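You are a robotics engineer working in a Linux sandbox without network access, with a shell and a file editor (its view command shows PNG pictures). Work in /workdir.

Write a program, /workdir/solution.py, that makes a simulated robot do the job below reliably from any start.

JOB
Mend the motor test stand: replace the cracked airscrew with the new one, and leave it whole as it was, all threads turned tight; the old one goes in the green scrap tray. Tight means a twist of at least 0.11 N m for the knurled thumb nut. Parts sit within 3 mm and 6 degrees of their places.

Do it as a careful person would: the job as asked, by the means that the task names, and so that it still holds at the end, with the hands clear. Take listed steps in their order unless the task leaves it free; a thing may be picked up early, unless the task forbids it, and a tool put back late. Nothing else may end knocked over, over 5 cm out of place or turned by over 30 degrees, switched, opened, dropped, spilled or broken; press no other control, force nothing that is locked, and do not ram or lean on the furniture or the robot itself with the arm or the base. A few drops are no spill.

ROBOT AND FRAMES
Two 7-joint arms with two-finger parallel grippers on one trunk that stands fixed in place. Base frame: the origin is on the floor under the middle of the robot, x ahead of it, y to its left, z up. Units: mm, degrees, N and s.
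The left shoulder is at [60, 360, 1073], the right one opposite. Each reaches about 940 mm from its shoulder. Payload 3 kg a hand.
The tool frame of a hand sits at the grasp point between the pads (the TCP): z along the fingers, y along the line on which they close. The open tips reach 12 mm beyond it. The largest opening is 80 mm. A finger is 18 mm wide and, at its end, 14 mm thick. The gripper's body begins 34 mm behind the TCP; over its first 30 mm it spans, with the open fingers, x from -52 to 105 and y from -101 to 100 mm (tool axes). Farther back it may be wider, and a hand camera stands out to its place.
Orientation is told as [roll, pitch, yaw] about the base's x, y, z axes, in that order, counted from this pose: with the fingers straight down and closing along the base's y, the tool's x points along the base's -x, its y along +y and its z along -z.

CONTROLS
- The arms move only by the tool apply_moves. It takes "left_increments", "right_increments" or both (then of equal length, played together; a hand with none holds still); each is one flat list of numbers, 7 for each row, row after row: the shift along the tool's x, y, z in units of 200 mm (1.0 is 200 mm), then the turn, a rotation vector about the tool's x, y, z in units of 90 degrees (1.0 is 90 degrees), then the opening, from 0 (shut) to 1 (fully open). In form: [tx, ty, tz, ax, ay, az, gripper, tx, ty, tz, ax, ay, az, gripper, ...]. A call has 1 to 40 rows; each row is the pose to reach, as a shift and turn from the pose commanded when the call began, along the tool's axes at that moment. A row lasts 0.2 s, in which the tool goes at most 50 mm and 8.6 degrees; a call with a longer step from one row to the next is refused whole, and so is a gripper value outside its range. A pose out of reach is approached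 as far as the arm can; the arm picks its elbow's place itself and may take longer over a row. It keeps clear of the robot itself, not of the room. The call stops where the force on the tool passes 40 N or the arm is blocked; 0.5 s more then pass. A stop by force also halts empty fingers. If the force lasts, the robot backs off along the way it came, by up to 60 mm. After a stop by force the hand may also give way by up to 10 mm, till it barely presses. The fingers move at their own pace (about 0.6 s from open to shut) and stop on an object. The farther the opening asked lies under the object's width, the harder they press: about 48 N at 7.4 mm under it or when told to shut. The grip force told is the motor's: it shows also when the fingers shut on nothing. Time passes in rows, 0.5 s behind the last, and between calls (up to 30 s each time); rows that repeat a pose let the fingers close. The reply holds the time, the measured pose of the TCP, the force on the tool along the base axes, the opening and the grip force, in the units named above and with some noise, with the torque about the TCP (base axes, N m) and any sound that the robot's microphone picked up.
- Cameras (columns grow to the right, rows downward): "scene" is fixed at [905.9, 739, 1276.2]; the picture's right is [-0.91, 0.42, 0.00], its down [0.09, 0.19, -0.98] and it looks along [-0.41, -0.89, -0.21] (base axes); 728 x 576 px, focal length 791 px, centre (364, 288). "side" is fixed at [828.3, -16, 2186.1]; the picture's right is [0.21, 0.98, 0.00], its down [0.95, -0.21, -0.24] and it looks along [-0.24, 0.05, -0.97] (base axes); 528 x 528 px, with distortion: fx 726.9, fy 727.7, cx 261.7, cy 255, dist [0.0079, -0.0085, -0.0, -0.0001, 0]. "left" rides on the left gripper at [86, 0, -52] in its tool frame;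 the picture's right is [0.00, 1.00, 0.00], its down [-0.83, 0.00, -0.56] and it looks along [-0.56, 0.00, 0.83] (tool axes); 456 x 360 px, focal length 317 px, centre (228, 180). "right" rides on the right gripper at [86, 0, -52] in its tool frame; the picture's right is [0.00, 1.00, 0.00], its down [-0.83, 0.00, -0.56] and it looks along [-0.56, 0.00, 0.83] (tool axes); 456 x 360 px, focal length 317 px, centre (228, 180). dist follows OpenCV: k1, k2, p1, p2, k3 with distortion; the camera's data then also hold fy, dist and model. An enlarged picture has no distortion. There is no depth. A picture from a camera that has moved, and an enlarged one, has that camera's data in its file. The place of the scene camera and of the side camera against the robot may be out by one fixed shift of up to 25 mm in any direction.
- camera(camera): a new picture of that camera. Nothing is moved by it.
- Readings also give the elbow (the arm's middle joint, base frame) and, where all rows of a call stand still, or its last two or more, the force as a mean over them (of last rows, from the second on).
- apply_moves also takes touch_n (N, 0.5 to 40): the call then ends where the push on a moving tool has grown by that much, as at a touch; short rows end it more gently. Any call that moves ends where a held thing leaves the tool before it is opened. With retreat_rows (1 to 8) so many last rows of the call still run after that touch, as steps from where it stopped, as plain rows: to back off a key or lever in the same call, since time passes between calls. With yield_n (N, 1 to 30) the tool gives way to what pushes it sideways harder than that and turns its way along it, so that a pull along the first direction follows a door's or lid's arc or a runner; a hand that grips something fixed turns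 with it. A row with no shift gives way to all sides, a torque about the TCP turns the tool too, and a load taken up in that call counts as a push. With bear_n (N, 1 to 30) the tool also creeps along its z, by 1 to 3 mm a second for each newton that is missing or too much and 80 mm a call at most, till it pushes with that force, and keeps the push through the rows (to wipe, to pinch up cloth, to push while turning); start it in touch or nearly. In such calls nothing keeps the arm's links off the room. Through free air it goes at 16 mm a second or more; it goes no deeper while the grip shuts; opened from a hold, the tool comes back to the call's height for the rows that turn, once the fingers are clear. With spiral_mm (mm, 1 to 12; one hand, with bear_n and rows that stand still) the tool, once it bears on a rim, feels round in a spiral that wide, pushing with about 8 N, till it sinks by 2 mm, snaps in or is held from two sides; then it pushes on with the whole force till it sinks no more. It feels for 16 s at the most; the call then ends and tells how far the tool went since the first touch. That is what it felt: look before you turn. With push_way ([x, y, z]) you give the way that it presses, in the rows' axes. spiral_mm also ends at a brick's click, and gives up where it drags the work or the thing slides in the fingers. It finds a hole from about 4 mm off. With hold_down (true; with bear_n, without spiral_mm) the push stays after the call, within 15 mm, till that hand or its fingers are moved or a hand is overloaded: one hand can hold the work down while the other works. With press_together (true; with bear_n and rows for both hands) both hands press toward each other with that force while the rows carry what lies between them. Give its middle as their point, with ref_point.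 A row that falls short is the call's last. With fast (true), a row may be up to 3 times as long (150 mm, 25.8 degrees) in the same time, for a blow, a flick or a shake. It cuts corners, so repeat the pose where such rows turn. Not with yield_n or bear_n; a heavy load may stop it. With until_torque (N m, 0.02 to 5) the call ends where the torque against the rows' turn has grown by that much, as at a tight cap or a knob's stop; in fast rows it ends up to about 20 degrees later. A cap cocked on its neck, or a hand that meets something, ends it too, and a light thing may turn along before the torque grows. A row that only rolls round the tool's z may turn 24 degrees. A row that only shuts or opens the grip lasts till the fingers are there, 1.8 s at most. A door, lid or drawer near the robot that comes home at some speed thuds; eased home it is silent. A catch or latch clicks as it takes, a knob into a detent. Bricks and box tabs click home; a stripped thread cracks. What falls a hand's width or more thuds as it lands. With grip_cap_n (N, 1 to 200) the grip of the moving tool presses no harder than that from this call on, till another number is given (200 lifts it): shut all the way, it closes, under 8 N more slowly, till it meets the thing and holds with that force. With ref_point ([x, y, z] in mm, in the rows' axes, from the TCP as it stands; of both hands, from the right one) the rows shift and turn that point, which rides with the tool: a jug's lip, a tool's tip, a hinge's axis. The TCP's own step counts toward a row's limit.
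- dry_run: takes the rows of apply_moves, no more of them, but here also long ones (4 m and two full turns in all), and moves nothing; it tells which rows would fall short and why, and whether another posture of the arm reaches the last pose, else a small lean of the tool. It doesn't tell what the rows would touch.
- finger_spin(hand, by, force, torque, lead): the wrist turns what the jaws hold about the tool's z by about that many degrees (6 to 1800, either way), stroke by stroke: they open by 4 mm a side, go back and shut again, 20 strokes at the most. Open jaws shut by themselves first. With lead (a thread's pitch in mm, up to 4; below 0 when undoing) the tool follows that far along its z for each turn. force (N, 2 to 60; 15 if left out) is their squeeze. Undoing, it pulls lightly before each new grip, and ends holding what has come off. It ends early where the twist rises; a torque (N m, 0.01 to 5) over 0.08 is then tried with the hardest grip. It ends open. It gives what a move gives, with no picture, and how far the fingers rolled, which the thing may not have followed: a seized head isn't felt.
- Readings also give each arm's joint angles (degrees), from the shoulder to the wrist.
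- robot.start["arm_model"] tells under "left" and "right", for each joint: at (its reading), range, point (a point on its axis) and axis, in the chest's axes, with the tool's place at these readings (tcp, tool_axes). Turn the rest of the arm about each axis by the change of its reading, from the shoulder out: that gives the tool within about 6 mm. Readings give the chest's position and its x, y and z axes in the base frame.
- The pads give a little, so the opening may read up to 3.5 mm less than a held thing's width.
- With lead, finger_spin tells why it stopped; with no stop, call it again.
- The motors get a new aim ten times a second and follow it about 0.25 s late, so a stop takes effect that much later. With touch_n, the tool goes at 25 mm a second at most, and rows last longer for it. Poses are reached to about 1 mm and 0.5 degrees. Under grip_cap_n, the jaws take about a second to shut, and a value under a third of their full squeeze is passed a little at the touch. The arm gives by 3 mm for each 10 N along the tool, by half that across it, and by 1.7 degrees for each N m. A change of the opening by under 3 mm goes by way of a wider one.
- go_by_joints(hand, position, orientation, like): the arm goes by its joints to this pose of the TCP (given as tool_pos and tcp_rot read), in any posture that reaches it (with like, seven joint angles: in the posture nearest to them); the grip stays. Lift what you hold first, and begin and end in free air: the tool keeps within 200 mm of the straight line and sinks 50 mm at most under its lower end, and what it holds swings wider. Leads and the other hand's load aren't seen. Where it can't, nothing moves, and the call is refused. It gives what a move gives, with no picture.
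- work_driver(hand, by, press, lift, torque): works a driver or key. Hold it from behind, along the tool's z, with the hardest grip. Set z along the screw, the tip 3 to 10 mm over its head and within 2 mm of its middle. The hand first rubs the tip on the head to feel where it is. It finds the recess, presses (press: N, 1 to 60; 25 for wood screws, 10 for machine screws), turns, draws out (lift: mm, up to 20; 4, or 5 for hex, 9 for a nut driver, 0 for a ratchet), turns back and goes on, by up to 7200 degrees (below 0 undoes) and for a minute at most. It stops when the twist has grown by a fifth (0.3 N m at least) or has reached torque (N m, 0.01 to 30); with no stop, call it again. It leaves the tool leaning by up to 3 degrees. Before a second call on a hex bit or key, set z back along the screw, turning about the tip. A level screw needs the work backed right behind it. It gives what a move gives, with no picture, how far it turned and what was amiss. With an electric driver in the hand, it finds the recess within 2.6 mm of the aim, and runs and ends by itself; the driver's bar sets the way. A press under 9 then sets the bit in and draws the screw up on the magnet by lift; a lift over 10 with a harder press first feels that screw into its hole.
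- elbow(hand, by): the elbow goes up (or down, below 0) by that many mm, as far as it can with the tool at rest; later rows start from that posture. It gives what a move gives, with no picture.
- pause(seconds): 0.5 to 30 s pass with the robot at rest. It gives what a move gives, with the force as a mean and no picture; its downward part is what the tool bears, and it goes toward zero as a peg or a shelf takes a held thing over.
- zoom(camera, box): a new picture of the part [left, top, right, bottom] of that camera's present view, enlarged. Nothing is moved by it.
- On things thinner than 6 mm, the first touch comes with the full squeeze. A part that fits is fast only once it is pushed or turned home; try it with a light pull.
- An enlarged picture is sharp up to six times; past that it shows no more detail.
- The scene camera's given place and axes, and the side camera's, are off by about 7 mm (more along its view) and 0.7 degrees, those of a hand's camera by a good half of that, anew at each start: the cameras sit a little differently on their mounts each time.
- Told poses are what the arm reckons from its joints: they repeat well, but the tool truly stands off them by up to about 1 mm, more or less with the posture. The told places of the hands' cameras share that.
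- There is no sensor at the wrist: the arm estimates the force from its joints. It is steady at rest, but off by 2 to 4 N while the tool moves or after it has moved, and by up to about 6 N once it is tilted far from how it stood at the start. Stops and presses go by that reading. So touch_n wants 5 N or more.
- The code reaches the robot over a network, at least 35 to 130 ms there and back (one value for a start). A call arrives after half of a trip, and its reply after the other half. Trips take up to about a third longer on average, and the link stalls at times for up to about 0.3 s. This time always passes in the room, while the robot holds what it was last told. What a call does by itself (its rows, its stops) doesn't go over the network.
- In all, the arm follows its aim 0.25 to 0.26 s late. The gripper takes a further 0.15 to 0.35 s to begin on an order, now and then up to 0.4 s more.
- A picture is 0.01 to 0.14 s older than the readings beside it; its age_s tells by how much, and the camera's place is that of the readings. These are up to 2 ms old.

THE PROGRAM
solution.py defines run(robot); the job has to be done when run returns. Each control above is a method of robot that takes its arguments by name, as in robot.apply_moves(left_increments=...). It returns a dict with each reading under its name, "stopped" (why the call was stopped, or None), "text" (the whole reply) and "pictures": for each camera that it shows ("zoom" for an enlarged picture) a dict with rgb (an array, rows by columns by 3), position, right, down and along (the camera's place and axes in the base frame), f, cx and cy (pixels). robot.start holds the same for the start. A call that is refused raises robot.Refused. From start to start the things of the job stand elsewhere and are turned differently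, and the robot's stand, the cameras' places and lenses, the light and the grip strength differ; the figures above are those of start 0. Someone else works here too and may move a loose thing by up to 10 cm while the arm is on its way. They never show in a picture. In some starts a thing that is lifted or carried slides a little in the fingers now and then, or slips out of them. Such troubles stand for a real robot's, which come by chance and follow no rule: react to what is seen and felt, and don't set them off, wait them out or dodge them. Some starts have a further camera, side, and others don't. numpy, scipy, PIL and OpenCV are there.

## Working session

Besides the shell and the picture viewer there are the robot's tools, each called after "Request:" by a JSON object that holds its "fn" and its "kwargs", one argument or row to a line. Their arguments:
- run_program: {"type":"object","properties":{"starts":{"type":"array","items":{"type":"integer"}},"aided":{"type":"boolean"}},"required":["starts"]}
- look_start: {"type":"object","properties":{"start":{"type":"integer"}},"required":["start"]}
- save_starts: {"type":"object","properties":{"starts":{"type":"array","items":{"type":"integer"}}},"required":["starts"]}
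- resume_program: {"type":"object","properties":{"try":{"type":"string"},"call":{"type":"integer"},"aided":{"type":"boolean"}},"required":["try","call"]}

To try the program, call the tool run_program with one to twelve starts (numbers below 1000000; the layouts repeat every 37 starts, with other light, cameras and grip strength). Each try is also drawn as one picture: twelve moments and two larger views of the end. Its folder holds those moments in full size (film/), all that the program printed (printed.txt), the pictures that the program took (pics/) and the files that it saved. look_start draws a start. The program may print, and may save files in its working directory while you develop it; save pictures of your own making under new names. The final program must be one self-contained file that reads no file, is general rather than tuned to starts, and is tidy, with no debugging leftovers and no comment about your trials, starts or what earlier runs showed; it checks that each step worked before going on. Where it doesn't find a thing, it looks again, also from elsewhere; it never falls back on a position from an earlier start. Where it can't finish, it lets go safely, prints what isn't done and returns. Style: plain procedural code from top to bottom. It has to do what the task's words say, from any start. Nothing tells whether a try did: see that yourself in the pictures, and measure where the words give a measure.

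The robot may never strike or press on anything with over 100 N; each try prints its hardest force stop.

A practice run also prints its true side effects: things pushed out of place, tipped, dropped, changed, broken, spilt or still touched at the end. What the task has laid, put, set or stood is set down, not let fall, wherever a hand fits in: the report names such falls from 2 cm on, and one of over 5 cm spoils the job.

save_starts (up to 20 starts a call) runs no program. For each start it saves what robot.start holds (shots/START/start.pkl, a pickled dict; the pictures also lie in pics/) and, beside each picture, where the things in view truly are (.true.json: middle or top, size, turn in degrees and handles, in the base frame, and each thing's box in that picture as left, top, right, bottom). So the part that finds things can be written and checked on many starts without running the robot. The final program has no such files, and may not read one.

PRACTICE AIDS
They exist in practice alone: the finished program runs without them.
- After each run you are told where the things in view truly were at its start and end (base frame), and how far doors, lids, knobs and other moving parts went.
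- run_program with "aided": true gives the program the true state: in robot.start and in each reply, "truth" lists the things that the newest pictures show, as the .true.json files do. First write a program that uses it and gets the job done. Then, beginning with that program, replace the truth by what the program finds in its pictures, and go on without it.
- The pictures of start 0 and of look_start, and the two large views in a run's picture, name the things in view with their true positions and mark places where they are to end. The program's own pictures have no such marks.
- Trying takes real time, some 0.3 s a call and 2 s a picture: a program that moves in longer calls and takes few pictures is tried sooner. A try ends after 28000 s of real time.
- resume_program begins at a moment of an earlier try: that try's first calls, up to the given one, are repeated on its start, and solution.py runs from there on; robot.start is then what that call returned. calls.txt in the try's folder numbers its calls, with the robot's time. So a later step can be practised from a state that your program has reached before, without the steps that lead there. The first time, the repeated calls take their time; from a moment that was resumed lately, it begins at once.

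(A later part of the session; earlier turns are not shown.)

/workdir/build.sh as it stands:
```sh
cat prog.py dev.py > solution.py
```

```bash
cd /workdir; cat dev.py; cat dropx.py; cat off2.py; cat o3.py; cat vw.py
```

```text
# ================= development logging (not part of the final program)
import pickle as _pk, traceback as _tb, time as _tm
_log = open('log.txt', 'w', buffering=1)
_n = [0]
np.set_printoptions(suppress=True, precision=1, linewidth=200)
def _say(*a): print(*a, file=_log)
def _desc(a):
    if isinstance(a, SimpleNamespace):
        if hasattr(a, 'name'): return a.name
        if hasattr(a, 'rgb'): return 'view%d' % getattr(a, 'n', -1)
        return str({k: (round(float(v), 2) if not isinstance(v, str) else v) for k, v in vars(a).items()})
    if isinstance(a, np.ndarray): return str(a) if a.ndim == 1 else 'R(%.1f,%.2f)' % (yaw_of(a), a[2, 2])
    if isinstance(a, (tuple, list)): return '(' + ','.join(_desc(x) for x in a[:3]) + ')'
    if isinstance(a, float): return '%.2f' % a
    return getattr(a, '__name__', str(a))
def _wrap(name, before=False):
    f = globals()[name]
    def g(*a, **k):
        if before: _say('>>', name, *map(_desc, a))
        r = f(*a, **k)
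        parts = [x for x in a if isinstance(x, SimpleNamespace) and hasattr(x, 'name')]
        _say('  <', name, *([] if before else map(_desc, a)), '->', _desc(r), *['@%s %s' % (_desc(p.pos), _desc(p.rot)) for p in parts if p.pos is not None and name != 'fit_part'])
        return r
    g.__name__ = name
    globals()[name] = g
for _f in 'fit_part colour_share spot confirm confirm_tray held_airscrew is_seated stopover calibrate_camera'.split(): _wrap(_f)
for _f in 'pick set_down slide_on fetch take_off_spinner take_off_nut scrap_old_airscrew fit_new_airscrew fit_nut fit_spinner'.split(): _wrap(_f, True)
_order = order
def order(hand, control, /, **k):
    try: return _order(hand, control, **k)
    finally:
        r = job.reply
        extra = [l[:130] for l in r['text'].split('\n') if not l.startswith(('left', 'right', 't:', 'chest', 'stops so'))]
        held = job.arms[hand].held
        tr = [(t['centre'], t['yaw'], t['tilt']) for t in r.get('truth', []) if held and held.name in t['name']]
        _say('    ', hand[0], r['t'], r[hand + '_tool_pos'], r[hand + '_tcp_rot'], 'F', r[hand + '_contact_force'], 'o', r[hand + '_opening'], 'g', r[hand + '_grip_force'],
             {a: b for a, b in k.items() if 'incr' not in a} or '', extra or '', tr or '')
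_take = take_view
def take_view(hand):
    v = _take(hand); _n[0] += 1; v.n = _n[0]
    d = dict(vars(v)); d.pop('edges'); d['rgb'] = v.rgb.round().astype(np.uint8); d['pose'] = pose(hand); d['hand'] = hand; d['opening'] = job.reply[hand + '_opening']
    d['bench'] = getattr(job, 'bench', None); d['stand'] = job.stand.pos; d['truth'] = _last.get('truth')
    _pk.dump(d, open('view%03d.pkl' % v.n, 'wb')); _say('   view', v.n, hand)
    return v
_run = run
_last = {}
class _Spy:
    def __init__(self, r): self._r = r
    def __getattr__(self, n): return getattr(self._r, n)
    def camera(self, **k):
        r = self._r.camera(**k); _last['truth'] = r.get('truth'); return r
def run(robot):
    robot = _Spy(robot)
    t = _tm.time()
    try: _run(robot)
    except Exception: print(_tb.format_exc()[-900:])
    _say('END', job.stand.pos, getattr(job, 'blade_yaw', None), {h: job.arms[h].camera for h in HANDS})
    print('t', job.reply['t'], 'real', round(_tm.time() - t), 'views', _n[0])


# ================= drop experiment (development only)
_rng = np.random.default_rng()
_count = [None]
_send = send_rows
def send_rows(hand, motions, **options):
    arm = job.arms[hand]
    if arm.held and _count[0] is not None:
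        if _count[0] < len(motions):
            k, _count[0] = _count[0], None
            motions = list(motions)[:k + 4]
            motions += motions[-1:] * 3
            rows = [float(v) for i, m in enumerate(motions) for v in (*m, 0 if i < k else (arm.held.width + 8) / 80)]
            part, arm.held = arm.held, None
            order(hand, 'apply_moves', **{hand + '_increments': rows})
            arm.opening = 44
            part.pos, part.known = at_height(tcp(hand), job.bench), False
            job.reply = job.robot.pause(seconds=2)
            job.at = tcp(hand)
            raise Slipped(part.name)
        _count[0] -= len(motions)
    return _send(hand, motions, **options)
def _truth(part):
    return next((t for t in _last.get('truth') or [] if part.name in t['name']), None)
def _run(robot):
    begin(robot); survey(); o = job.stand.pos
    for step, part, rows in ((take_off_spinner, job.spinner, 20), (take_off_nut, job.nut, 34), (scrap_old_airscrew, job.old, 26), (fit_new_airscrew, job.new, 26)):
        for attempt in range(3):
            k = _count[0] = int(_rng.integers(3, rows))
            try:
                step(); print(part.name, 'no drop'); break
            except Slipped: pass
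            except Failed as e: print('failed', e); return
            _count[0] = None
            hand = job.main_hand; t = None; n0 = _n[0] + 1
            for yaw in (0, -110, 70):
                view_from_above(hand, part.pos, yaw, 220); t = t or _truth(part)
            if not t:
                for y in (170, -170):
                    view_from_above('left' if y > 0 else 'right', o + [0, y, 0], 0, 260); t = t or _truth(part)
            if t:
                c = np.array(t['centre'], float)
                h = min(HANDS, key=lambda h: stretch(h, c, tool_rotation(0)))
                for yaw in (MID_YAW[h], MID_YAW[h] + 90):
                    travel(h, in_reach(h, at_height(c, job.clear_height), tool_rotation(yaw)), yaw); take_view(h)
            print(part.name[:7], 'row', k, 'at', (getattr(job, 'at', o) - o).round().astype(int), '->', t and ((np.array(t['centre']) - o).round().astype(int), t['yaw'], 'tilt', t['tilt']), 'v', n0, _n[0])
            if t and apart(c, o) < 6 and c[2] > o[2] + 95 and part is not job.new:
                part.pos, part.known = stand_point(part.seat), True
                if part is job.nut: part.pos = stand_point(c[2] - o[2] - 7)
                continue
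            break
    withdraw()
import pickle,time,numpy as np,cv2
import prog as P
from prog import *
from vw import V
np.set_printoptions(suppress=True,precision=1,linewidth=200)
def mk(run,n):
    d=V(run,n); v=SimpleNamespace(**d); v.rgb=d['rgb'].astype(np.float32); v.edges=edge_map(v.rgb); return v
def setup(run,ns=(4,5,6,8,10,14)):
    begin(SimpleNamespace(start=pickle.load(open('shots/0/start.pkl','rb'))))
    vs=[mk(run,n) for n in ns]
    job.bench=vs[-1].bench; job.stand.pos=job.motor.pos=vs[-1].stand; job.stand.known=job.motor.known=True; job.main_hand='left'; job.blade_yaw=-65
    job.survey=[(v,bare_bench(v)) for v in vs]
    job.old.pos=stand_point(98); job.old.rot=turned(-65); job.old.known=True
    job.spinner.pos=stand_point(111); job.nut.pos=stand_point(109)
    spot(vs[-1],job.new); spot(vs[-1],job.tray)
    return vs
if __name__=='__main__':
    ims=[]
    for s in (0,1,7,8,15,18):
        setup('012_start%d'%s); o=job.stand.pos
        g=plan_grid(o,300,1.5); im=np.dstack([(~unseen(g)).astype(np.uint8)*255]*3); im[collides(g,None,0)]=(0,0,255); ims.append(im)
    cv2.imwrite('v/un.png',np.vstack([np.hstack(ims[:3]),np.hstack(ims[3:])]))
from off2 import *
import json,glob,sys
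def truth(s):
    T={}
    for f in glob.glob('shots/%d/pics/*.true.json'%s):
        d=json.load(open(f)); d=d if isinstance(d,list) else d.get('things',d)
        for t in d: T[t['name']]=t
    return T
setup('012_start8'); o8=job.stand.pos.copy(); U=P.unseen
for s in range(37):
    T=truth(s)
    o=np.array(T['spinner']['centre'][:2]+[867.6]); P.unseen=lambda p:U(p-o+o8)
    job.stand.pos=job.motor.pos=o; job.old.pos=stand_point(98); job.old.rot=turned(-65)
    job.new.pos=o+[-10,-135,19]; job.new.rot=np.eye(3); job.new.known=True
    if 'green scrap tray' not in T: print(s,'none'); continue
    t=T['green scrap tray']
    job.tray.pos=np.array(t['top'][:2]+[867.6]); job.tray.rot=turned(t['yaw']+90); job.tray.known=True
    job.spinner.known=job.nut.known=True; job.spinner.pos=o+[60,120,0]; job.nut.pos=o+[-10,140,0]
    out=[s,o[:2],(job.tray.pos-o)[:2],round(yaw_of(job.tray.rot))]
    f=lambda pl:'%s p%d %d>%d c%.1f'%(pl.hand[0],pl.pitch,pl.pick_yaw,pl.put_yaw,pl.cost)
    t=time.time(); relay=False
    for part,goal in ((job.old,(job.tray.pos+4*UP,job.tray.rot)),(job.new,(stand_point(98),turned(-65)))):
        pl=plan_carry(part,(part.pos,part.rot),goal)
        if not pl:
            relay=True
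            try: so=stopover(part,goal)
            except Failed: out.append('FAILED'); part.pos,part.rot=goal; continue
            out+=['[',f(plan_carry(part,(part.pos,part.rot),so)),(so[0]-o)[:2],round(yaw_of(so[1])),']']; pl=plan_carry(part,so,goal)
        out.append((f(pl) if pl else 'again')+' |'); part.pos,part.rot=goal
    if relay or len(sys.argv)>1: print(*out,round(time.time()-t,1))
import sys,pickle,numpy as np,cv2
from mont import mont
def V(run,n): return pickle.load(open('runs/%s/view%03d.pkl'%(run,n),'rb'))
if __name__=='__main__':
    ims=[]
    for a in sys.argv[1:]:
        run,ns=a.split(':')
        for n in ns.split(','):
            im=V(run,int(n))['rgb'].copy(); cv2.putText(im,run[4:]+':'+n,(4,14),0,0.5,(255,255,0),1); ims.append(im)
    cols=min(3,len(ims))
    while len(ims)%cols: ims.append(0*ims[0])
    out=np.vstack([np.hstack(ims[i:i+cols]) for i in range(0,len(ims),cols)])
    cv2.imwrite('v/m.png',out[...,::-1])
```

```bash
cd /workdir; sh build.sh; tail -5 solution.py; ls runs | tail -5
```

```text
    t = _tm.time()
    try: _run(robot)
    except Exception: print(_tb.format_exc()[-900:])
    _say('END', job.stand.pos, getattr(job, 'blade_yaw', None), {h: job.arms[h].camera for h in HANDS})
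    print('t', job.reply['t'], 'real', round(_tm.time() - t), 'views', _n[0])
013_start35
013_start4
013_start5
013_start6
013_start9
```

Request:
{"fn": "run_program", "kwargs": {
  "starts": [13,14,17,19,21,22,24,25,26,28,29,30],
  "aided": true
}}

```text
start 13: the program ran to its end; ended at 521 s after 141 calls; force stops 0; side effects: none; picture: runs/014_start13/film.png
truly, at the start (base frame, mm): new airscrew middle [600.0, 70.0, 890.0], turned 0.0 degrees; spinner middle [610.0, 205.0, 998.0], turned -90.0 degrees; cracked airscrew middle [610.0, 205.0, 971.0], turned -65.0 degrees; green scrap tray top [685.0, -26.0, 872.0], turned -100.0 degrees; stick cell middle [535.0, 410.0, 906.0], turned -90.0 degrees; stick cell middle [535.0, 442.0, 906.0], turned 0.0 degrees; stick cell middle [535.0, 474.0, 906.0], turned -90.0 degrees; stick cell middle [535.0, 506.0, 906.0], turned 90.0 degrees; stick cell middle [535.0, 538.0, 906.0], turned 0.0 degrees; stick cell middle [535.0, 570.0, 906.0], turned -90.0 degrees; brass wool ball middle [770.0, 210.0, 888.0], turned -90.0 degrees; speed controller board middle [790.0, 390.0, 882.0], turned -90.0 degrees
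truly, at the end (base frame, mm): new airscrew middle [600.0, 70.0, 890.0], turned 0.0 degrees; knurled thumb nut middle [590.0, 344.0, 875.0], turned -131.0 degrees; spinner middle [671.0, 325.0, 886.0], turned -135.0 degrees; cracked airscrew middle [610.0, 205.0, 971.0], turned -65.0 degrees; green scrap tray top [685.0, -26.0, 872.0], turned -100.0 degrees; stick cell middle [535.0, 442.0, 906.0], turned 0.0 degrees; stick cell middle [535.0, 410.0, 906.0], turned -90.0 degrees; stick cell middle [535.0, 474.0, 906.0], turned -90.0 degrees; stick cell middle [535.0, 506.0, 906.0], turned 90.0 degrees; stick cell middle [535.0, 538.0, 906.0], turned 0.0 degrees; stick cell middle [535.0, 570.0, 906.0], turned -90.0 degrees; field pack plug middle [535.0, 606.0, 900.0], turned -90.0 degrees; nut driver middle [755.0, 520.0, 877.0], turned 180.0 degrees; speed controller board middle [790.0, 390.0, 882.0], turned -90.0 degrees
truly, parts that move: soldering station switch turns from -12 (shut) to 12 (open) degrees: -12 at the start, -12 to -12 on the way, -12 at the end; fan rotor turns from 0 (shut) to 360 (open) degrees: 0 at the start, 0 to 0 on the way, 0 at the end; fume fan switch turns from -12 (shut) to 12 (open) degrees: -12 at the start, -12 to -12 on the way, -12 at the end
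Stopped: the cracked airscrew is not to be found. Not done: lay the cracked airscrew in the scrap tray; fit the new airscrew; screw the thumb nut tight; push the spinner on.
t 521.3 real 569 views 41

start 14: the program ran to its end; ended at 27 s after 20 calls; force stops 2, the hardest at 46 N; side effects: stickcell is still touched; picture: runs/014_start14/film.png
truly, at the start (base frame, mm): new airscrew middle [700.0, -30.0, 890.0], turned 0.0 degrees; spinner middle [710.0, 105.0, 998.0], turned -90.0 degrees; cracked airscrew middle [710.0, 105.0, 971.0], turned -65.0 degrees; green scrap tray top [729.0, -138.0, 872.0], turned -80.0 degrees; stick cell middle [635.0, 310.0, 906.0], turned -90.0 degrees; stick cell middle [635.0, 342.0, 906.0], turned 0.0 degrees; stick cell middle [635.0, 374.0, 906.0], turned -90.0 degrees; stick cell middle [635.0, 406.0, 906.0], turned 90.0 degrees; stick cell middle [635.0, 438.0, 906.0], turned 0.0 degrees; stick cell middle [635.0, 470.0, 906.0], turned -90.0 degrees; field pack plug middle [635.0, 506.0, 900.0], turned -90.0 degrees; field pack lead middle [668.0, 536.0, 903.0]; balance plug middle [635.0, 540.0, 897.0], turned -90.0 degrees; balance lead middle [636.0, 588.0, 894.0]; speed controller board middle [890.0, 290.0, 882.0], turned -90.0 degrees; nut driver middle [855.0, 420.0, 877.0], turned 180.0 degrees
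truly, at the end (base frame, mm): new airscrew middle [700.0, -30.0, 890.0], turned 0.0 degrees; spinner middle [710.0, 105.0, 998.0], turned -90.0 degrees; cracked airscrew middle [710.0, 105.0, 971.0], turned -65.0 degrees; green scrap tray top [729.0, -138.0, 872.0], turned -80.0 degrees; stick cell middle [635.0, 406.0, 906.0], turned 90.0 degrees; stick cell middle [637.0, 374.0, 906.0], turned -90.0 degrees; stick cell middle [635.0, 438.0, 906.0], turned 0.0 degrees; stick cell middle [635.0, 342.0, 906.0], turned 0.0 degrees; stick cell middle [635.0, 470.0, 906.0], turned -90.0 degrees; stick cell middle [635.0, 310.0, 906.0], turned -90.0 degrees; field pack plug middle [635.0, 506.0, 900.0], turned -90.0 degrees; balance plug middle [635.0, 540.0, 897.0], turned -90.0 degrees; field pack lead middle [668.0, 536.0, 903.0]; balance lead middle [636.0, 588.0, 894.0]; nut driver middle [855.0, 420.0, 877.0], turned 180.0 degrees; field pack middle [765.0, 605.0, 882.0], turned 180.0 degrees
Stopped: the left arm was stopped: stopped in row 11 (left hand): the force on the tool passed its limit at 46 N (the readings are from after the stop); the commanded pose is now the measured one. Not done: find the stand, the new airscrew and the tray; take the spinner off; take the thumb nut off; lay the cracked airscrew in the scrap tray; fit the new airscrew; screw the thumb nut tight; push the spinner on.
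The left hand could not withdraw: the left arm was stopped: stopped in row 3 (left hand): the force on the tool passed its limit at 40 N (the readings are from after the stop); the commanded pose is now the measured one
t 26.6 real 30 views 7

start 17: the program ran to its end; ended at 614 s after 153 calls; force stops 0; side effects: none; picture: runs/014_start17/film.png
truly, at the start (base frame, mm): new airscrew middle [700.0, -80.0, 890.0], turned 0.0 degrees; spinner middle [710.0, 55.0, 998.0], turned -90.0 degrees; cracked airscrew middle [710.0, 55.0, 971.0], turned -65.0 degrees; green scrap tray top [790.0, -166.0, 872.0], turned -94.0 degrees; stick cell middle [635.0, 260.0, 906.0], turned -90.0 degrees; stick cell middle [635.0, 292.0, 906.0], turned 0.0 degrees; stick cell middle [635.0, 324.0, 906.0], turned -90.0 degrees; stick cell middle [635.0, 356.0, 906.0], turned 90.0 degrees; stick cell middle [635.0, 388.0, 906.0], turned 0.0 degrees; stick cell middle [635.0, 420.0, 906.0], turned -90.0 degrees; field pack plug middle [635.0, 456.0, 900.0], turned -90.0 degrees
truly, at the end (base frame, mm): new airscrew middle [710.0, 55.0, 971.0], turned -65.0 degrees; spinner middle [710.0, 55.0, 998.0], turned -91.0 degrees; cracked airscrew middle [784.0, -165.0, 877.0], turned -3.0 degrees; green scrap tray top [790.0, -166.0, 872.0], turned -94.0 degrees; stick cell middle [635.0, 420.0, 906.0], turned -90.0 degrees; stick cell middle [635.0, 388.0, 906.0], turned 0.0 degrees; field pack plug middle [635.0, 456.0, 900.0], turned -90.0 degrees; stick cell middle [635.0, 356.0, 906.0], turned 90.0 degrees; balance plug middle [635.0, 490.0, 897.0], turned -90.0 degrees; stick cell middle [635.0, 324.0, 906.0], turned -90.0 degrees; balance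 lead middle [636.0, 538.0, 894.0]; stick cell middle [635.0, 292.0, 906.0], turned 0.0 degrees; field pack lead middle [668.0, 486.0, 903.0]; stick cell middle [635.0, 260.0, 906.0], turned -90.0 degrees; field pack middle [765.0, 555.0, 882.0], turned 180.0 degrees
truly, parts that move: temperature dial turns from 0 (shut) to 240 (open) degrees: 0 at the start, 0 to 0 on the way, 0 at the end; fume fan switch turns from -12 (shut) to 12 (open) degrees: -12 at the start, -12 to -12 on the way, -12 at the end; fan rotor turns from 0 (shut) to 360 (open) degrees: 0 at the start, 0 to 0 on the way, 0 at the end
The stand is mended.
t 613.8 real 703 views 27

start 19: the program ran to its end; ended at 452 s after 112 calls; force stops 0; side effects: none; picture: runs/014_start19/film.png
truly, at the start (base frame, mm): new airscrew middle [750.0, -80.0, 890.0], turned 0.0 degrees; spinner middle [760.0, 55.0, 998.0], turned -90.0 degrees; cracked airscrew middle [760.0, 55.0, 971.0], turned -65.0 degrees; green scrap tray top [819.0, -171.0, 872.0], turned -83.0 degrees
truly, at the end (base frame, mm): new airscrew middle [750.0, -80.0, 890.0], turned 0.0 degrees; knurled thumb nut middle [761.0, 205.0, 875.0], turned -117.0 degrees; spinner middle [819.0, 164.0, 886.0], turned -135.0 degrees; cracked airscrew middle [760.0, 55.0, 971.0], turned -65.0 degrees; green scrap tray top [819.0, -171.0, 872.0], turned -83.0 degrees; stick cell middle [685.0, 420.0, 906.0], turned -90.0 degrees; stick cell middle [685.0, 388.0, 906.0], turned 0.0 degrees; field pack plug middle [685.0, 456.0, 900.0], turned -90.0 degrees; stick cell middle [685.0, 356.0, 906.0], turned 90.0 degrees; balance plug middle [685.0, 490.0, 897.0], turned -90.0 degrees; stick cell middle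 [685.0, 324.0, 906.0], turned -90.0 degrees; balance lead middle [686.0, 538.0, 894.0]; stick cell middle [685.0, 292.0, 906.0], turned 0.0 degrees; field pack lead middle [718.0, 486.0, 903.0]; stick cell middle [685.0, 260.0, 906.0], turned -90.0 degrees
truly, parts that move: temperature dial turns from 0 (shut) to 240 (open) degrees: 0 at the start, 0 to 0 on the way, 0 at the end; fume fan switch turns from -12 (shut) to 12 (open) degrees: -12 at the start, -12 to -12 on the way, -12 at the end
Stopped: the cracked airscrew is not to be found. Not done: lay the cracked airscrew in the scrap tray; fit the new airscrew; screw the thumb nut tight; push the spinner on.
t 451.9 real 509 views 30

start 21: the program ran to its end; ended at 605 s after 147 calls; force stops 0; side effects: none; picture: runs/014_start21/film.png
truly, at the start (base frame, mm): new airscrew middle [700.0, -80.0, 890.0], turned 0.0 degrees; spinner middle [710.0, 55.0, 998.0], turned -90.0 degrees; cracked airscrew middle [710.0, 55.0, 971.0], turned -65.0 degrees; green scrap tray top [662.0, -178.0, 872.0], turned -81.0 degrees; stick cell middle [635.0, 260.0, 906.0], turned -90.0 degrees; stick cell middle [635.0, 292.0, 906.0], turned 0.0 degrees; stick cell middle [635.0, 324.0, 906.0], turned -90.0 degrees; stick cell middle [635.0, 356.0, 906.0], turned 90.0 degrees; stick cell middle [635.0, 388.0, 906.0], turned 0.0 degrees; stick cell middle [635.0, 420.0, 906.0], turned -90.0 degrees; field pack plug middle [635.0, 456.0, 900.0], turned -90.0 degrees; field pack lead middle [668.0, 486.0, 903.0]; balance plug middle [635.0, 490.0, 897.0], turned -90.0 degrees
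truly, at the end (base frame, mm): new airscrew middle [710.0, 55.0, 971.0], turned -68.0 degrees; spinner middle [710.0, 55.0, 998.0], turned -90.0 degrees; cracked airscrew middle [667.0, -177.0, 877.0], turned -171.0 degrees; green scrap tray top [662.0, -177.0, 872.0], turned -81.0 degrees; stick cell middle [635.0, 420.0, 906.0], turned -90.0 degrees; stick cell middle [635.0, 388.0, 906.0], turned 0.0 degrees; field pack plug middle [635.0, 456.0, 900.0], turned -90.0 degrees; stick cell middle [635.0, 356.0, 906.0], turned 90.0 degrees; balance plug middle [635.0, 490.0, 897.0], turned -90.0 degrees; stick cell middle [635.0, 324.0, 906.0], turned -90.0 degrees; balance lead middle [636.0, 538.0, 894.0]; stick cell middle [635.0, 292.0, 906.0], turned 0.0 degrees; field pack lead middle [668.0, 486.0, 903.0]; stick cell middle [635.0, 260.0, 906.0], turned -90.0 degrees; scrap tray middle [662.0, -177.0, 880.0], turned -81.0 degrees; field pack middle [765.0, 555.0, 882.0], turned 180.0 degrees
truly, parts that move: temperature dial turns from 0 (shut) to 240 (open) degrees: 0 at the start, 0 to 0 on the way, 0 at the end; fume fan switch turns from -12 (shut) to 12 (open) degrees: -12 at the start, -12 to -12 on the way, -12 at the end; fan rotor turns from 0 (shut) to 360 (open) degrees: 0 at the start, 0 to 0 on the way, 0 at the end
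The stand is mended.
t 604.5 real 679 views 27

start 22: the program ran to its end; ended at 957 s after 277 calls; force stops 1, the hardest at 41 N; side effects: none; picture: runs/014_start22/film.png
truly, at the start (base frame, mm): new airscrew middle [750.0, -30.0, 890.0], turned 0.0 degrees; spinner middle [760.0, 105.0, 998.0], turned -90.0 degrees; cracked airscrew middle [760.0, 105.0, 971.0], turned -65.0 degrees; green scrap tray top [788.0, -124.0, 872.0], turned -98.0 degrees; stick cell middle [685.0, 310.0, 906.0], turned -90.0 degrees; stick cell middle [685.0, 342.0, 906.0], turned 0.0 degrees
truly, at the end (base frame, mm): new airscrew middle [760.0, 105.0, 971.0], turned -65.0 degrees; knurled thumb nut middle [760.0, 105.0, 984.0], turned 44.0 degrees; spinner middle [866.0, 202.0, 880.0], turned -56.0 degrees; cracked airscrew middle [787.0, -124.0, 877.0], turned -8.0 degrees; green scrap tray top [788.0, -124.0, 872.0], turned -98.0 degrees; stick cell middle [685.0, 374.0, 906.0], turned -90.0 degrees; stick cell middle [685.0, 342.0, 906.0], turned 0.0 degrees; stick cell middle [685.0, 310.0, 906.0], turned -90.0 degrees; balance lead middle [686.0, 588.0, 894.0]; field pack lead middle [718.0, 536.0, 903.0]
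truly, parts that move: temperature dial turns from 0 (shut) to 240 (open) degrees: 0 at the start, 0 to 0 on the way, 0 at the end; fan rotor turns from 0 (shut) to 360 (open) degrees: 0 at the start, 0 to 0 on the way, 0 at the end; fume fan switch turns from -12 (shut) to 12 (open) degrees: -12 at the start, -12 to -12 on the way, -12 at the end; soldering station switch turns from -12 (shut) to 12 (open) degrees: -12 at the start, -12 to -12 on the way, -12 at the end
The spinner slipped from the fingers.
The thumb nut slipped from the fingers.
The thumb nut slipped from the fingers.
Stopped: the left arm was stopped: stopped in row 2 (left hand): the force on the tool passed its limit at 41 N (the readings are from after the stop); the commanded pose is now the measured one. Not done: push the spinner on.
t 956.5 real 987 views 63

start 24: the program ran to its end; ended at 603 s after 152 calls; force stops 0; side effects: none; picture: runs/014_start24/film.png
truly, at the start (base frame, mm): new airscrew middle [700.0, -80.0, 890.0], turned 0.0 degrees; spinner middle [710.0, 55.0, 998.0], turned -90.0 degrees; cracked airscrew middle [710.0, 55.0, 971.0], turned -65.0 degrees; green scrap tray top [786.0, -178.0, 872.0], turned -95.0 degrees; stick cell middle [635.0, 260.0, 906.0], turned -90.0 degrees; stick cell middle [635.0, 292.0, 906.0], turned 0.0 degrees; stick cell middle [635.0, 324.0, 906.0], turned -90.0 degrees; stick cell middle [635.0, 356.0, 906.0], turned 90.0 degrees; stick cell middle [635.0, 388.0, 906.0], turned 0.0 degrees; stick cell middle [635.0, 420.0, 906.0], turned -90.0 degrees; field pack plug middle [635.0, 456.0, 900.0], turned -90.0 degrees; field pack lead middle [668.0, 486.0, 903.0]; balance plug middle [635.0, 490.0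, 897.0], turned -90.0 degrees
truly, at the end (base frame, mm): new airscrew middle [710.0, 55.0, 971.0], turned -64.0 degrees; spinner middle [710.0, 55.0, 998.0], turned -91.0 degrees; cracked airscrew middle [782.0, -181.0, 877.0], turned -4.0 degrees; green scrap tray top [786.0, -179.0, 872.0], turned -95.0 degrees; stick cell middle [635.0, 260.0, 906.0], turned -90.0 degrees
truly, parts that move: temperature dial turns from 0 (shut) to 240 (open) degrees: 0 at the start, 0 to 0 on the way, 0 at the end; fan rotor turns from 0 (shut) to 360 (open) degrees: 0 at the start, 0 to 0 on the way, 0 at the end; fume fan switch turns from -12 (shut) to 12 (open) degrees: -12 at the start, -12 to -12 on the way, -12 at the end
The stand is mended.
t 602.8 real 715 views 26

start 25: the program ran to its end; ended at 440 s after 108 calls; force stops 0; side effects: none; picture: runs/014_start25/film.png
truly, at the start (base frame, mm): new airscrew middle [750.0, -30.0, 890.0], turned 0.0 degrees; spinner middle [760.0, 105.0, 998.0], turned -90.0 degrees; cracked airscrew middle [760.0, 105.0, 971.0], turned -65.0 degrees; green scrap tray top [784.0, -117.0, 872.0], turned -89.0 degrees
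truly, at the end (base frame, mm): new airscrew middle [750.0, -30.0, 890.0], turned 0.0 degrees; knurled thumb nut middle [750.0, 227.0, 875.0], turned -111.0 degrees; spinner middle [820.0, 225.0, 886.0], turned -140.0 degrees; cracked airscrew middle [760.0, 105.0, 971.0], turned -65.0 degrees; green scrap tray top [784.0, -117.0, 872.0], turned -89.0 degrees; stick cell middle [685.0, 438.0, 906.0], turned 0.0 degrees; stick cell middle [685.0, 406.0, 906.0], turned 90.0 degrees; stick cell middle [685.0, 470.0, 906.0], turned -90.0 degrees; stick cell middle [685.0, 374.0, 906.0], turned -90.0 degrees; stick cell middle [685.0, 342.0, 906.0], turned 0.0 degrees; field pack plug middle [685.0, 506.0, 900.0], turned -90.0 degrees; stick cell middle [685.0, 310.0, 906.0], turned -90.0 degrees; balance plug middle [685.0, 540.0, 897.0], turned -90.0 degrees; balance lead middle [686.0, 588.0, 894.0]; field pack lead middle [718.0, 536.0, 903.0]
truly, parts that move: fume fan switch turns from -12 (shut) to 12 (open) degrees: -12 at the start, -12 to -12 on the way, -12 at the end
The thumb nut slipped from the fingers.
Stopped: the cracked airscrew is not to be found. Not done: lay the cracked airscrew in the scrap tray; fit the new airscrew; screw the thumb nut tight; push the spinner on.
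t 439.8 real 502 views 31

start 26: the program ran to its end; ended at 437 s after 110 calls; force stops 0; side effects: none; picture: runs/014_start26/film.png
truly, at the start (base frame, mm): new airscrew middle [650.0, 20.0, 890.0], turned 0.0 degrees; spinner middle [660.0, 155.0, 998.0], turned -90.0 degrees; cracked airscrew middle [660.0, 155.0, 971.0], turned -65.0 degrees; green scrap tray top [739.0, -86.0, 872.0], turned -94.0 degrees; stick cell middle [585.0, 360.0, 906.0], turned -90.0 degrees; stick cell middle [585.0, 392.0, 906.0], turned 0.0 degrees; stick cell middle [585.0, 424.0, 906.0], turned -90.0 degrees; stick cell middle [585.0, 456.0, 906.0], turned 90.0 degrees; stick cell middle [585.0, 488.0, 906.0], turned 0.0 degrees; stick cell middle [585.0, 520.0, 906.0], turned -90.0 degrees; scrap tray middle [739.0, -86.0, 880.0], turned -94.0 degrees; field pack plug middle [585.0, 556.0, 900.0], turned -90.0 degrees; field pack lead middle [618.0, 586.0, 903.0]
truly, at the end (base frame, mm): new airscrew middle [650.0, 20.0, 890.0], turned 0.0 degrees; knurled thumb nut middle [650.0, 305.0, 875.0], turned -117.0 degrees; spinner middle [710.0, 265.0, 886.0], turned -150.0 degrees; cracked airscrew middle [660.0, 155.0, 971.0], turned -65.0 degrees; green scrap tray top [739.0, -86.0, 872.0], turned -94.0 degrees; stick cell middle [585.0, 424.0, 906.0], turned -90.0 degrees; stick cell middle [585.0, 456.0, 906.0], turned 90.0 degrees; stick cell middle [585.0, 392.0, 906.0], turned 0.0 degrees; stick cell middle [585.0, 488.0, 906.0], turned 0.0 degrees; stick cell middle [585.0, 360.0, 906.0], turned -90.0 degrees; stick cell middle [585.0, 520.0, 906.0], turned -90.0 degrees; field pack plug middle [585.0, 556.0, 900.0], turned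 -90.0 degrees; balance plug middle [585.0, 590.0, 897.0], turned -90.0 degrees; field pack lead middle [618.0, 586.0, 903.0]; balance lead middle [586.0, 638.0, 894.0]; field pack middle [715.0, 655.0, 882.0], turned 180.0 degrees
truly, parts that move: temperature dial turns from 0 (shut) to 240 (open) degrees: 0 at the start, 0 to 0 on the way, 0 at the end; fan rotor turns from 0 (shut) to 360 (open) degrees: 0 at the start, 0 to 0 on the way, 0 at the end; fume fan switch turns from -12 (shut) to 12 (open) degrees: -12 at the start, -12 to -12 on the way, -12 at the end; soldering station switch turns from -12 (shut) to 12 (open) degrees: -12 at the start, -12 to -12 on the way, -12 at the end
The thumb nut slipped from the fingers.
Stopped: the cracked airscrew is not to be found. Not done: lay the cracked airscrew in the scrap tray; fit the new airscrew; screw the thumb nut tight; push the spinner on.
t 436.9 real 511 views 31

start 28: the program ran to its end; ended at 629 s after 152 calls; force stops 0; side effects: none; picture: runs/014_start28/film.png
truly, at the start (base frame, mm): new airscrew middle [700.0, -80.0, 890.0], turned 0.0 degrees; spinner middle [710.0, 55.0, 998.0], turned -90.0 degrees; cracked airscrew middle [710.0, 55.0, 971.0], turned -65.0 degrees; green scrap tray top [779.0, -171.0, 872.0], turned -101.0 degrees; stick cell middle [635.0, 260.0, 906.0], turned -90.0 degrees; stick cell middle [635.0, 292.0, 906.0], turned 0.0 degrees; stick cell middle [635.0, 324.0, 906.0], turned -90.0 degrees; stick cell middle [635.0, 356.0, 906.0], turned 90.0 degrees; stick cell middle [635.0, 388.0, 906.0], turned 0.0 degrees; stick cell middle [635.0, 420.0, 906.0], turned -90.0 degrees; field pack plug middle [635.0, 456.0, 900.0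], turned -90.0 degrees; speed controller board middle [890.0, 240.0, 882.0], turned -90.0 degrees; brass wool ball middle [870.0, 60.0, 888.0], turned -90.0 degrees; field pack lead middle [668.0, 486.0, 903.0]; balance plug middle [635.0, 490.0, 897.0], turned -90.0 degrees; nut driver middle [855.0, 370.0, 877.0], turned 180.0 degrees
truly, at the end (base frame, mm): new airscrew middle [710.0, 55.0, 971.0], turned -65.0 degrees; spinner middle [710.0, 55.0, 998.0], turned -93.0 degrees; cracked airscrew middle [779.0, -170.0, 877.0], turned -11.0 degrees; green scrap tray top [779.0, -171.0, 872.0], turned -101.0 degrees; stick cell middle [635.0, 420.0, 906.0], turned -90.0 degrees; stick cell middle [635.0, 388.0, 906.0], turned 0.0 degrees; field pack plug middle [635.0, 456.0, 900.0], turned -90.0 degrees; stick cell middle [635.0, 356.0, 906.0], turned 90.0 degrees; balance plug middle [635.0, 490.0, 897.0], turned -90.0 degrees; stick cell middle [635.0, 324.0, 906.0], turned -90.0 degrees; balance lead middle [636.0, 538.0, 894.0]; stick cell middle [635.0, 292.0, 906.0], turned 0.0 degrees; field pack lead middle [668.0, 486.0, 903.0]; stick cell middle [635.0, 260.0, 906.0], turned -90.0 degrees; field pack middle [765.0, 555.0, 882.0], turned 180.0 degrees
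truly, parts that move: fume fan switch turns from -12 (shut) to 12 (open) degrees: -12 at the start, -12 to -12 on the way, -12 at the end; fan rotor turns from 0 (shut) to 360 (open) degrees: 0 at the start, 0 to 0 on the way, 0 at the end
The stand is mended.
t 629.1 real 761 views 26

start 29: the program ran to its end; ended at 452 s after 113 calls; force stops 0; side effects: none; picture: runs/014_start29/film.png
truly, at the start (base frame, mm): new airscrew middle [750.0, -80.0, 890.0], turned 0.0 degrees; spinner middle [760.0, 55.0, 998.0], turned -90.0 degrees; cracked airscrew middle [760.0, 55.0, 971.0], turned -65.0 degrees; green scrap tray top [809.0, -163.0, 872.0], turned -99.0 degrees; stick cell middle [685.0, 260.0, 906.0], turned -90.0 degrees; stick cell middle [685.0, 292.0, 906.0], turned 0.0 degrees; stick cell middle [685.0, 324.0, 906.0], turned -90.0 degrees; stick cell middle [685.0, 356.0, 906.0], turned 90.0 degrees; stick cell middle [685.0, 388.0, 906.0], turned 0.0 degrees; stick cell middle [685.0, 420.0, 906.0], turned -90.0 degrees; field pack plug middle [685.0, 456.0, 900.0], turned -90.0 degrees; balance plug middle [685.0, 490.0, 897.0], turned -90.0 degrees; field pack lead middle [718.0, 486.0, 903.0]
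truly, at the end (base frame, mm): new airscrew middle [750.0, -80.0, 890.0], turned 0.0 degrees; knurled thumb nut middle [740.0, 195.0, 875.0], turned -131.0 degrees; spinner middle [820.0, 175.0, 886.0], turned -135.0 degrees; cracked airscrew middle [760.0, 55.0, 971.0], turned -65.0 degrees; green scrap tray top [809.0, -163.0, 872.0], turned -99.0 degrees; stick cell middle [685.0, 420.0, 906.0], turned -90.0 degrees; stick cell middle [685.0, 388.0, 906.0], turned 0.0 degrees; field pack plug middle [685.0, 456.0, 900.0], turned -90.0 degrees; stick cell middle [685.0, 356.0, 906.0], turned 90.0 degrees; balance plug middle [685.0, 490.0, 897.0], turned -90.0 degrees; stick cell middle [685.0, 324.0, 906.0], turned -90.0 degrees; balance lead middle [686.0, 538.0, 894.0]; stick cell middle [685.0, 292.0, 906.0], turned 0.0 degrees; field pack lead middle [718.0, 486.0, 903.0]; stick cell middle [685.0, 260.0, 906.0], turned -90.0 degrees
truly, parts that move: fume fan switch turns from -12 (shut) to 12 (open) degrees: -12 at the start, -12 to -12 on the way, -12 at the end
Stopped: the cracked airscrew is not to be found. Not done: lay the cracked airscrew in the scrap tray; fit the new airscrew; screw the thumb nut tight; push the spinner on.
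t 451.6 real 531 views 30

start 30: the program ran to its end; ended at 391 s after 116 calls; force stops 0; side effects: none; picture: runs/014_start30/film.png
truly, at the start (base frame, mm): new airscrew middle [650.0, -80.0, 890.0], turned 0.0 degrees; spinner middle [660.0, 55.0, 998.0], turned -90.0 degrees; cracked airscrew middle [660.0, 55.0, 971.0], turned -65.0 degrees; green scrap tray top [678.0, -175.0, 872.0], turned -102.0 degrees; stick cell middle [585.0, 260.0, 906.0], turned -90.0 degrees; stick cell middle [585.0, 292.0, 906.0], turned 0.0 degrees; stick cell middle [585.0, 324.0, 906.0], turned -90.0 degrees; stick cell middle [585.0, 356.0, 906.0], turned 90.0 degrees; stick cell middle [585.0, 388.0, 906.0], turned 0.0 degrees
truly, at the end (base frame, mm): new airscrew middle [660.0, 55.0, 971.0], turned -65.0 degrees; knurled thumb nut middle [595.0, 157.0, 875.0], turned -128.0 degrees; spinner middle [720.0, 174.0, 886.0], turned -136.0 degrees; cracked airscrew middle [678.0, -175.0, 877.0], turned -12.0 degrees; green scrap tray top [678.0, -175.0, 872.0], turned -102.0 degrees; stick cell middle [585.0, 260.0, 906.0], turned -90.0 degrees; scrap tray middle [678.0, -175.0, 880.0], turned -102.0 degrees; nut driver middle [805.0, 370.0, 877.0], turned 180.0 degrees
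truly, parts that move: temperature dial turns from 0 (shut) to 240 (open) degrees: 0 at the start, 0 to 0 on the way, 0 at the end; fan rotor turns from 0 (shut) to 360 (open) degrees: 0 at the start, 0 to 0 on the way, 0 at the end; fume fan switch turns from -12 (shut) to 12 (open) degrees: -12 at the start, -12 to -12 on the way, -12 at the end; pitch stick turns from 0 (shut) to 27 (open) degrees: -0 at the start, -0 to -0 on the way, -0 at the end; roll gimbal turns from 0 (shut) to 25 (open) degrees: 0 at the start, 0 to 0 on the way, 0 at the end
Stopped: no hand can take the thumb nut from where it lies. Not done: screw the thumb nut tight; push the spinner on.
t 390.7 real 483 views 24
```

```bash
cd /workdir; for s in 13 19 25 26 29; do echo == $s; grep -n -A14 ">> scrap_old" runs/014_start$s/log.txt | cut -c1-220 | head -16; done; echo; cut -c1-220 runs/014_start14/log.txt | head -60
```

```text
== 13
102:>> scrap_old_airscrew
103->> fetch cracked airscrew ([681.7 -23.6 872.1],R(170.2,1.00))
104->> pick cracked airscrew {'cost': 2.59, 'hand': 'left', 'pitch': 0.0, 'pick_yaw': -66.0, 'put_yaw': -189.81}
105-     l 299.4 [590.0, 346.2, 1019.0] [-0.2, -0.4, -95.4] F [1.0, -1.1, 0.2] o 34.7 g 0.0   
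106-     l 301.2 [610.9, 205.3, 1030.0] [0.1, 0.3, -65.8] F [1.8, 1.0, -0.3] o 34.7 g 0.2   
107-   view 14 left
108-  < fit_part view14 cracked airscrew [610.3 206.  966.1] R(114.0,1.00) 6 10 -> ([610.3 206.2 966.1],R(114.4,1.00),0.39)
109-  < confirm view14 cracked airscrew -> False @[610.3 206.  966.1] R(114.0,1.00)
110-  < fit_part view14 cracked airscrew [610.3 206.  971.1] R(114.0,1.00) 6 25 -> ([610.3 206.1 966.2],R(114.4,1.00),0.39)
111-  < fit_part view14 cracked airscrew [543.2  68.9 877.1] R(114.0,1.00) 6 25 -> ([537.3  31.8 838.9],R(110.0,1.00),0.15)
112-  < fit_part view14 cracked airscrew [535.7  85.4 877.1] R(129.0,1.00) 6 25 -> ([532.2  70.  859.3],R(129.5,1.00),0.18)
113-  < fit_part view14 cracked airscrew [829.7  64.4 877.1] R(150.0,1.00) 6 25 -> ([813.3  76.2 886.9],R(147.5,1.00),0.16)
114-  < fit_part view14 cracked airscrew [808.7  73.4 877.1] R(165.0,1.00) 6 25 -> ([841.   41.1 842.3],R(163.2,1.00),0.18)
115-  < fit_part view14 cracked airscrew [592.7 -69.1 877.1] R(99.0,1.00) 6 25 -> ([592.  -49.1 883.8],R(100.3,1.00),0.22)
116-  < fit_part view14 cracked airscrew [585.2 -51.1 877.1] R(90.0,1.00) 6 25 -> ([589.5 -97.1 847.2],R(93.9,1.00),0.21)
== 19
103:>> scrap_old_airscrew
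104->> fetch cracked airscrew ([ 818.2 -168.1  872. ],R(6.8,1.00))
105-  < stopover cracked airscrew ([ 818.2 -168.1  872. ],R(6.8,1.00)) -> ([654.9 129.6 868. ],R(105.0,1.00)) @[759.9  54.6 966. ] R(115.1,1.00)
106->> pick cracked airscrew {'cost': 0.4, 'hand': 'left', 'pitch': 0.0, 'pick_yaw': -64.92, 'put_yaw': -75.0}
107-     l 305.2 [760.0, 203.9, 1019.1] [0.1, 0.1, -80.0] F [0.5, 0.2, -0.1] o 34.6 g 0.1   
108-     l 307.0 [760.7, 54.4, 1031.2] [-0.1, -0.1, -64.8] F [0.4, -0.8, 0.6] o 34.6 g 0.0   
109-   view 14 left
110-  < fit_part view14 cracked airscrew [759.9  54.6 966. ] R(115.1,1.00) 6 10 -> ([759.4  54.8 965.6],R(114.8,1.00),0.41)
111-  < confirm view14 cracked airscrew -> False @[759.9  54.6 966. ] R(115.1,1.00)
112-  < fit_part view14 cracked airscrew [759.9  54.6 971. ] R(115.1,1.00) 6 25 -> ([759.4  54.7 965.7],R(114.8,1.00),0.41)
113-  < fit_part view14 cracked airscrew [674.2  -7.4 877. ] R(123.0,1.00) 6 25 -> ([661.2 -19.1 845.7],R(124.5,1.00),0.21)
114-  < fit_part view14 cracked airscrew [662.2   6.1 877. ] R(129.0,1.00) 6 25 -> ([661.4 -14.9 849.3],R(124.5,1.00),0.22)
115-  < fit_part view14 cracked airscrew [681.7   9.1 877. ] R(123.0,1.00) 6 25 -> ([674.   -2.1 856.6],R(115.7,1.00),0.17)
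116-  < fit_part view14 cracked airscrew [981.7 -85.4 877. ] R(153.0,1.00) 6 25 -> ([1012.3 -125.4  846.1],R(146.9,1.00),0.24)
117-  < fit_part view14 cracked airscrew [ 752.2 -215.9  877. ] R(99.0,1.00) 6 25 -> ([ 759.  -260.   846.8],R(103.5,1.00),0.25)
== 25
106:>> scrap_old_airscrew
107->> fetch cracked airscrew ([ 782.  -114.3  871.7],R(1.3,1.00))
108-  < stopover cracked airscrew ([ 782.  -114.3  871.7],R(1.3,1.00)) -> ([655.1  44.6 867.7],R(75.0,1.00)) @[760.1 104.6 965.7] R(114.9,1.00)
109->> pick cracked airscrew {'cost': 0.5, 'hand': 'left', 'pitch': 0.0, 'pick_yaw': -65.09, 'put_yaw': -105.0}
110-     l 300.9 [759.2, 104.3, 1030.8] [-0.3, 0.0, -65.1] F [1.7, -0.4, 1.9] o 0.0 g 32.1   
111-   view 15 left
112-  < fit_part view15 cracked airscrew [760.1 104.6 965.7] R(114.9,1.00) 6 10 -> ([759.5 105.2 965.5],R(114.8,1.00),0.38)
113-  < confirm view15 cracked airscrew -> False @[760.1 104.6 965.7] R(114.9,1.00)
114-  < fit_part view15 cracked airscrew [760.1 104.6 970.7] R(114.9,1.00) 6 25 -> ([759.5 105.2 965.5],R(114.8,1.00),0.38)
115-  < fit_part view15 cracked airscrew [671.3  44.  876.7] R(123.0,1.00) 6 25 -> ([663.4  10.1 843.3],R(124.5,1.00),0.20)
116-  < fit_part view15 cracked airscrew [ 720.8 -170.5  876.7] R(9.0,1.00) 6 25 -> ([ 727.5 -216.3  854.9],R(10.1,1.00),0.33)
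117-  < fit_part view15 cracked airscrew [657.8  57.5 876.7] R(132.0,1.00) 6 25 -> ([652.   37.9 860.7],R(135.0,1.00),0.22)
118-  < fit_part view15 cracked airscrew [ 698.3 -170.5  876.7] R(9.0,1.00) 6 25 -> ([ 705.9 -212.1  857.5],R(10.6,1.00),0.31)
119-  < fit_part view15 cracked airscrew [ 767.3 -166.   876.7] R(6.0,1.00) 6 25 -> ([ 758.4 -185.9  870.5],R(9.9,1.00),0.32)
120-  < fit_part view15 cracked airscrew [675.8  62.  876.7] R(135.0,1.00) 6 25 -> ([661.5  37.  852.8],R(126.6,1.00),0.19)
== 26
108:>> scrap_old_airscrew
109->> fetch cracked airscrew ([730.5 -84.8 871.9],R(176.1,1.00))
110->> pick cracked airscrew {'cost': 2.94, 'hand': 'left', 'pitch': -8.0, 'pick_yaw': -64.92, 'put_yaw': -3.88}
111-     l 299.6 [661.1, 154.4, 1030.4] [0.0, -8.2, -64.9] F [1.1, 0.5, -1.0] o 0.0 g 37.4   
112-   view 15 left
113-  < fit_part view15 cracked airscrew [660.5 154.9 965.9] R(115.1,1.00) 6 10 -> ([660.2 154.9 965.6],R(115.4,1.00),0.41)
114-  < confirm view15 cracked airscrew -> False @[660.5 154.9 965.9] R(115.1,1.00)
115-  < fit_part view15 cracked airscrew [660.5 154.9 970.9] R(115.1,1.00) 6 25 -> ([660.2 154.9 965.6],R(115.3,1.00),0.41)
116-  < fit_part view15 cracked airscrew [618.1  48.7 876.9] R(126.0,1.00) 6 25 -> ([618.7  51.8 873.9],R(129.7,1.00),0.20)
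117-  < fit_part view15 cracked airscrew [772.6  57.7 876.9] R(114.0,1.00) 6 25 -> ([792.7  27.9 855.7],R(114.0,1.00),0.14)
118-  < fit_part view15 cracked airscrew [855.1 -47.3 876.9] R(123.0,1.00) 6 25 -> ([825.3 -18.2 896.3],R(129.9,1.00),0.18)
119-  < fit_part view15 cracked airscrew [ 655.6 -125.3  876.9] R(0.0,1.00) 6 25 -> ([ 648.2 -110.5  882.8],R(6.0,1.00),0.29)
120-  < fit_part view15 cracked airscrew [933.1 -41.3 876.9] R(99.0,1.00) 6 25 -> ([966.3 -73.  850.8],R(88.2,1.00),0.20)
121-  < fit_part view15 cracked airscrew [928.6   3.7 876.9] R(93.0,1.00) 6 25 -> ([939.7  -2.2 870.3],R(99.4,1.00),0.26)
122-  < fit_part view15 cracked airscrew [576.1 110.2 876.9] R(129.0,1.00) 6 25 -> ([575.2 101.  862.3],R(124.0,1.00),0.19)
== 29
103:>> scrap_old_airscrew
104->> fetch cracked airscrew ([ 808.4 -162.1  872.4],R(171.2,1.00))
105-  < stopover cracked airscrew ([ 808.4 -162.1  872.4],R(171.2,1.00)) -> ([670.2 129.7 868.4],R(105.0,1.00)) @[760.2  54.7 966.4] R(114.3,1.00)
106->> pick cracked airscrew {'cost': 0.33, 'hand': 'left', 'pitch': 0.0, 'pick_yaw': -65.69, 'put_yaw': -75.0}
107-     l 303.9 [740.5, 194.5, 1019.3] [-0.1, 0.1, -95.0] F [0.8, -0.6, 0.5] o 34.5 g 0.0   
108-     l 305.8 [759.8, 54.5, 1031.3] [0.1, 0.1, -65.8] F [0.7, -0.5, 0.5] o 34.5 g 0.1   
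109-   view 14 left
110-  < fit_part view14 cracked airscrew [760.2  54.7 966.4] R(114.3,1.00) 6 10 -> ([759.8  55.9 966.4],R(114.6,1.00),0.42)
111-  < confirm view14 cracked airscrew -> False @[760.2  54.7 966.4] R(114.3,1.00)
112-  < fit_part view14 cracked airscrew [760.2  54.7 971.4] R(114.3,1.00) 6 25 -> ([759.9  55.8 966.3],R(114.6,1.00),0.42)
113-  < fit_part view14 cracked airscrew [675.   -5.9 877.4] R(126.0,1.00) 6 25 -> ([672.1 -22.7 852.9],R(117.9,1.00),0.15)
114-  < fit_part view14 cracked airscrew [661.5   6.1 877.4] R(132.0,1.00) 6 25 -> ([657.1  -4.2 856.9],R(124.7,1.00),0.17)
115-  < fit_part view14 cracked airscrew [678.   13.6 877.4] R(123.0,1.00) 6 25 -> ([677.7  -7.1 856.9],R(126.2,1.00),0.16)
116-  < fit_part view14 cracked airscrew [691.5 -22.4 877.4] R(135.0,1.00) 6 25 -> ([682.5 -32.6 857.1],R(130.5,1.00),0.15)
117-  < fit_part view14 cracked airscrew [699.  -47.9 877.4] R(129.0,1.00) 6 25 -> ([698.6 -29.5 894.8],R(127.4,1.00),0.17)

     r 2.2 [429.4, -430.3, 1270.0] [0.0, -0.1, 0.0] F [1.4, -0.1, 0.4] o 80.0 g 0.0   
     l 3.1 [607.9, 298.8, 1200.3] [0.0, 0.0, 0.1] F [0.5, -0.7, -1.0] o 80.0 g 0.2   
     l 5.1 [520.0, 109.1, 1199.8] [0.0, 0.0, 0.1] F [0.9, -0.1, -1.0] o 80.0 g 0.0   
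     l 6.9 [520.1, 109.4, 1199.8] [0.0, 0.0, 0.1] F [1.0, 0.0, -1.6] o 58.0 g 0.0   
   view 1 left
     l 8.8 [520.1, 109.4, 1199.8] [0.0, 0.0, 0.0] F [0.8, -0.1, -1.4] o 44.0 g 0.0   
   view 2 left
  < calibrate_camera left -> None
   view 3 left
  < fit_part view3 spinner [763.5 355.3 881.8] R(0.0,1.00) 6 134.46 -> ([781.8 382.3 850.3],R(0.0,1.00),0.16)
  < fit_part view3 spinner [692.2 105.6 989.8] R(0.0,1.00) 6 87.88 -> ([719.1 105.1 968.9],R(0.0,1.00),0.43)
     l 12.0 [430.0, 430.9, 1270.0] [0.0, 0.0, 0.1] F [1.1, 0.8, -0.6] o 44.0 g 0.0   
     r 14.5 [520.3, -200.2, 1200.3] [0.0, 0.0, 0.0] F [0.1, -0.7, 0.4] o 80.0 g 0.0   
     r 16.3 [520.3, -200.2, 1200.3] [0.0, 0.0, 0.0] F [0.9, 0.3, 0.7] o 58.0 g 0.1   
   view 4 right
     r 18.2 [520.3, -200.2, 1200.3] [0.0, 0.0, 0.0] F [0.9, -0.2, 0.7] o 44.0 g 0.0   
   view 5 right
  < calibrate_camera right -> None
   view 6 right
     r 20.8 [428.9, -430.2, 1270.0] [0.1, -0.1, 0.0] F [0.0, -0.7, 1.6] o 44.0 g 0.1   
     l 22.5 [519.7, 379.6, 1200.1] [0.0, 0.0, 0.0] F [0.6, 0.1, -1.2] o 44.0 g 0.1   
   view 7 left
  < fit_part view7 spinner [738.  420.3 725. ] R(0.0,1.00) 6 147.79 -> ([873.5 437.9 463.8],R(0.0,1.00),0.45)
  < colour_share view7 spinner [873.5 437.9 463.8] R(0.0,1.00) -> 0.9805588
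     l 25.6 [622.2, 399.6, 927.1] [-0.6, 0.7, 9.6] F [-4.1, -0.8, 2.5] o 44.0 g 0.3  ['stopped in row 11 (left hand): the force on the tool passed its limit at 46 N (the readings are from after the stop); the commande'] 
     l 26.6 [609.3, 401.6, 906.3] [-0.2, 0.5, 9.2] F [0.6, -0.3, 1.2] o 44.0 g 0.1  ['stopped in row 3 (left hand): the force on the tool passed its limit at 40 N (the readings are from after the stop); the commanded'] 
END None None {'left': array([ 82.8,   0.2, -49.1]), 'right': array([ 87.8,   0. , -58.1])}
```

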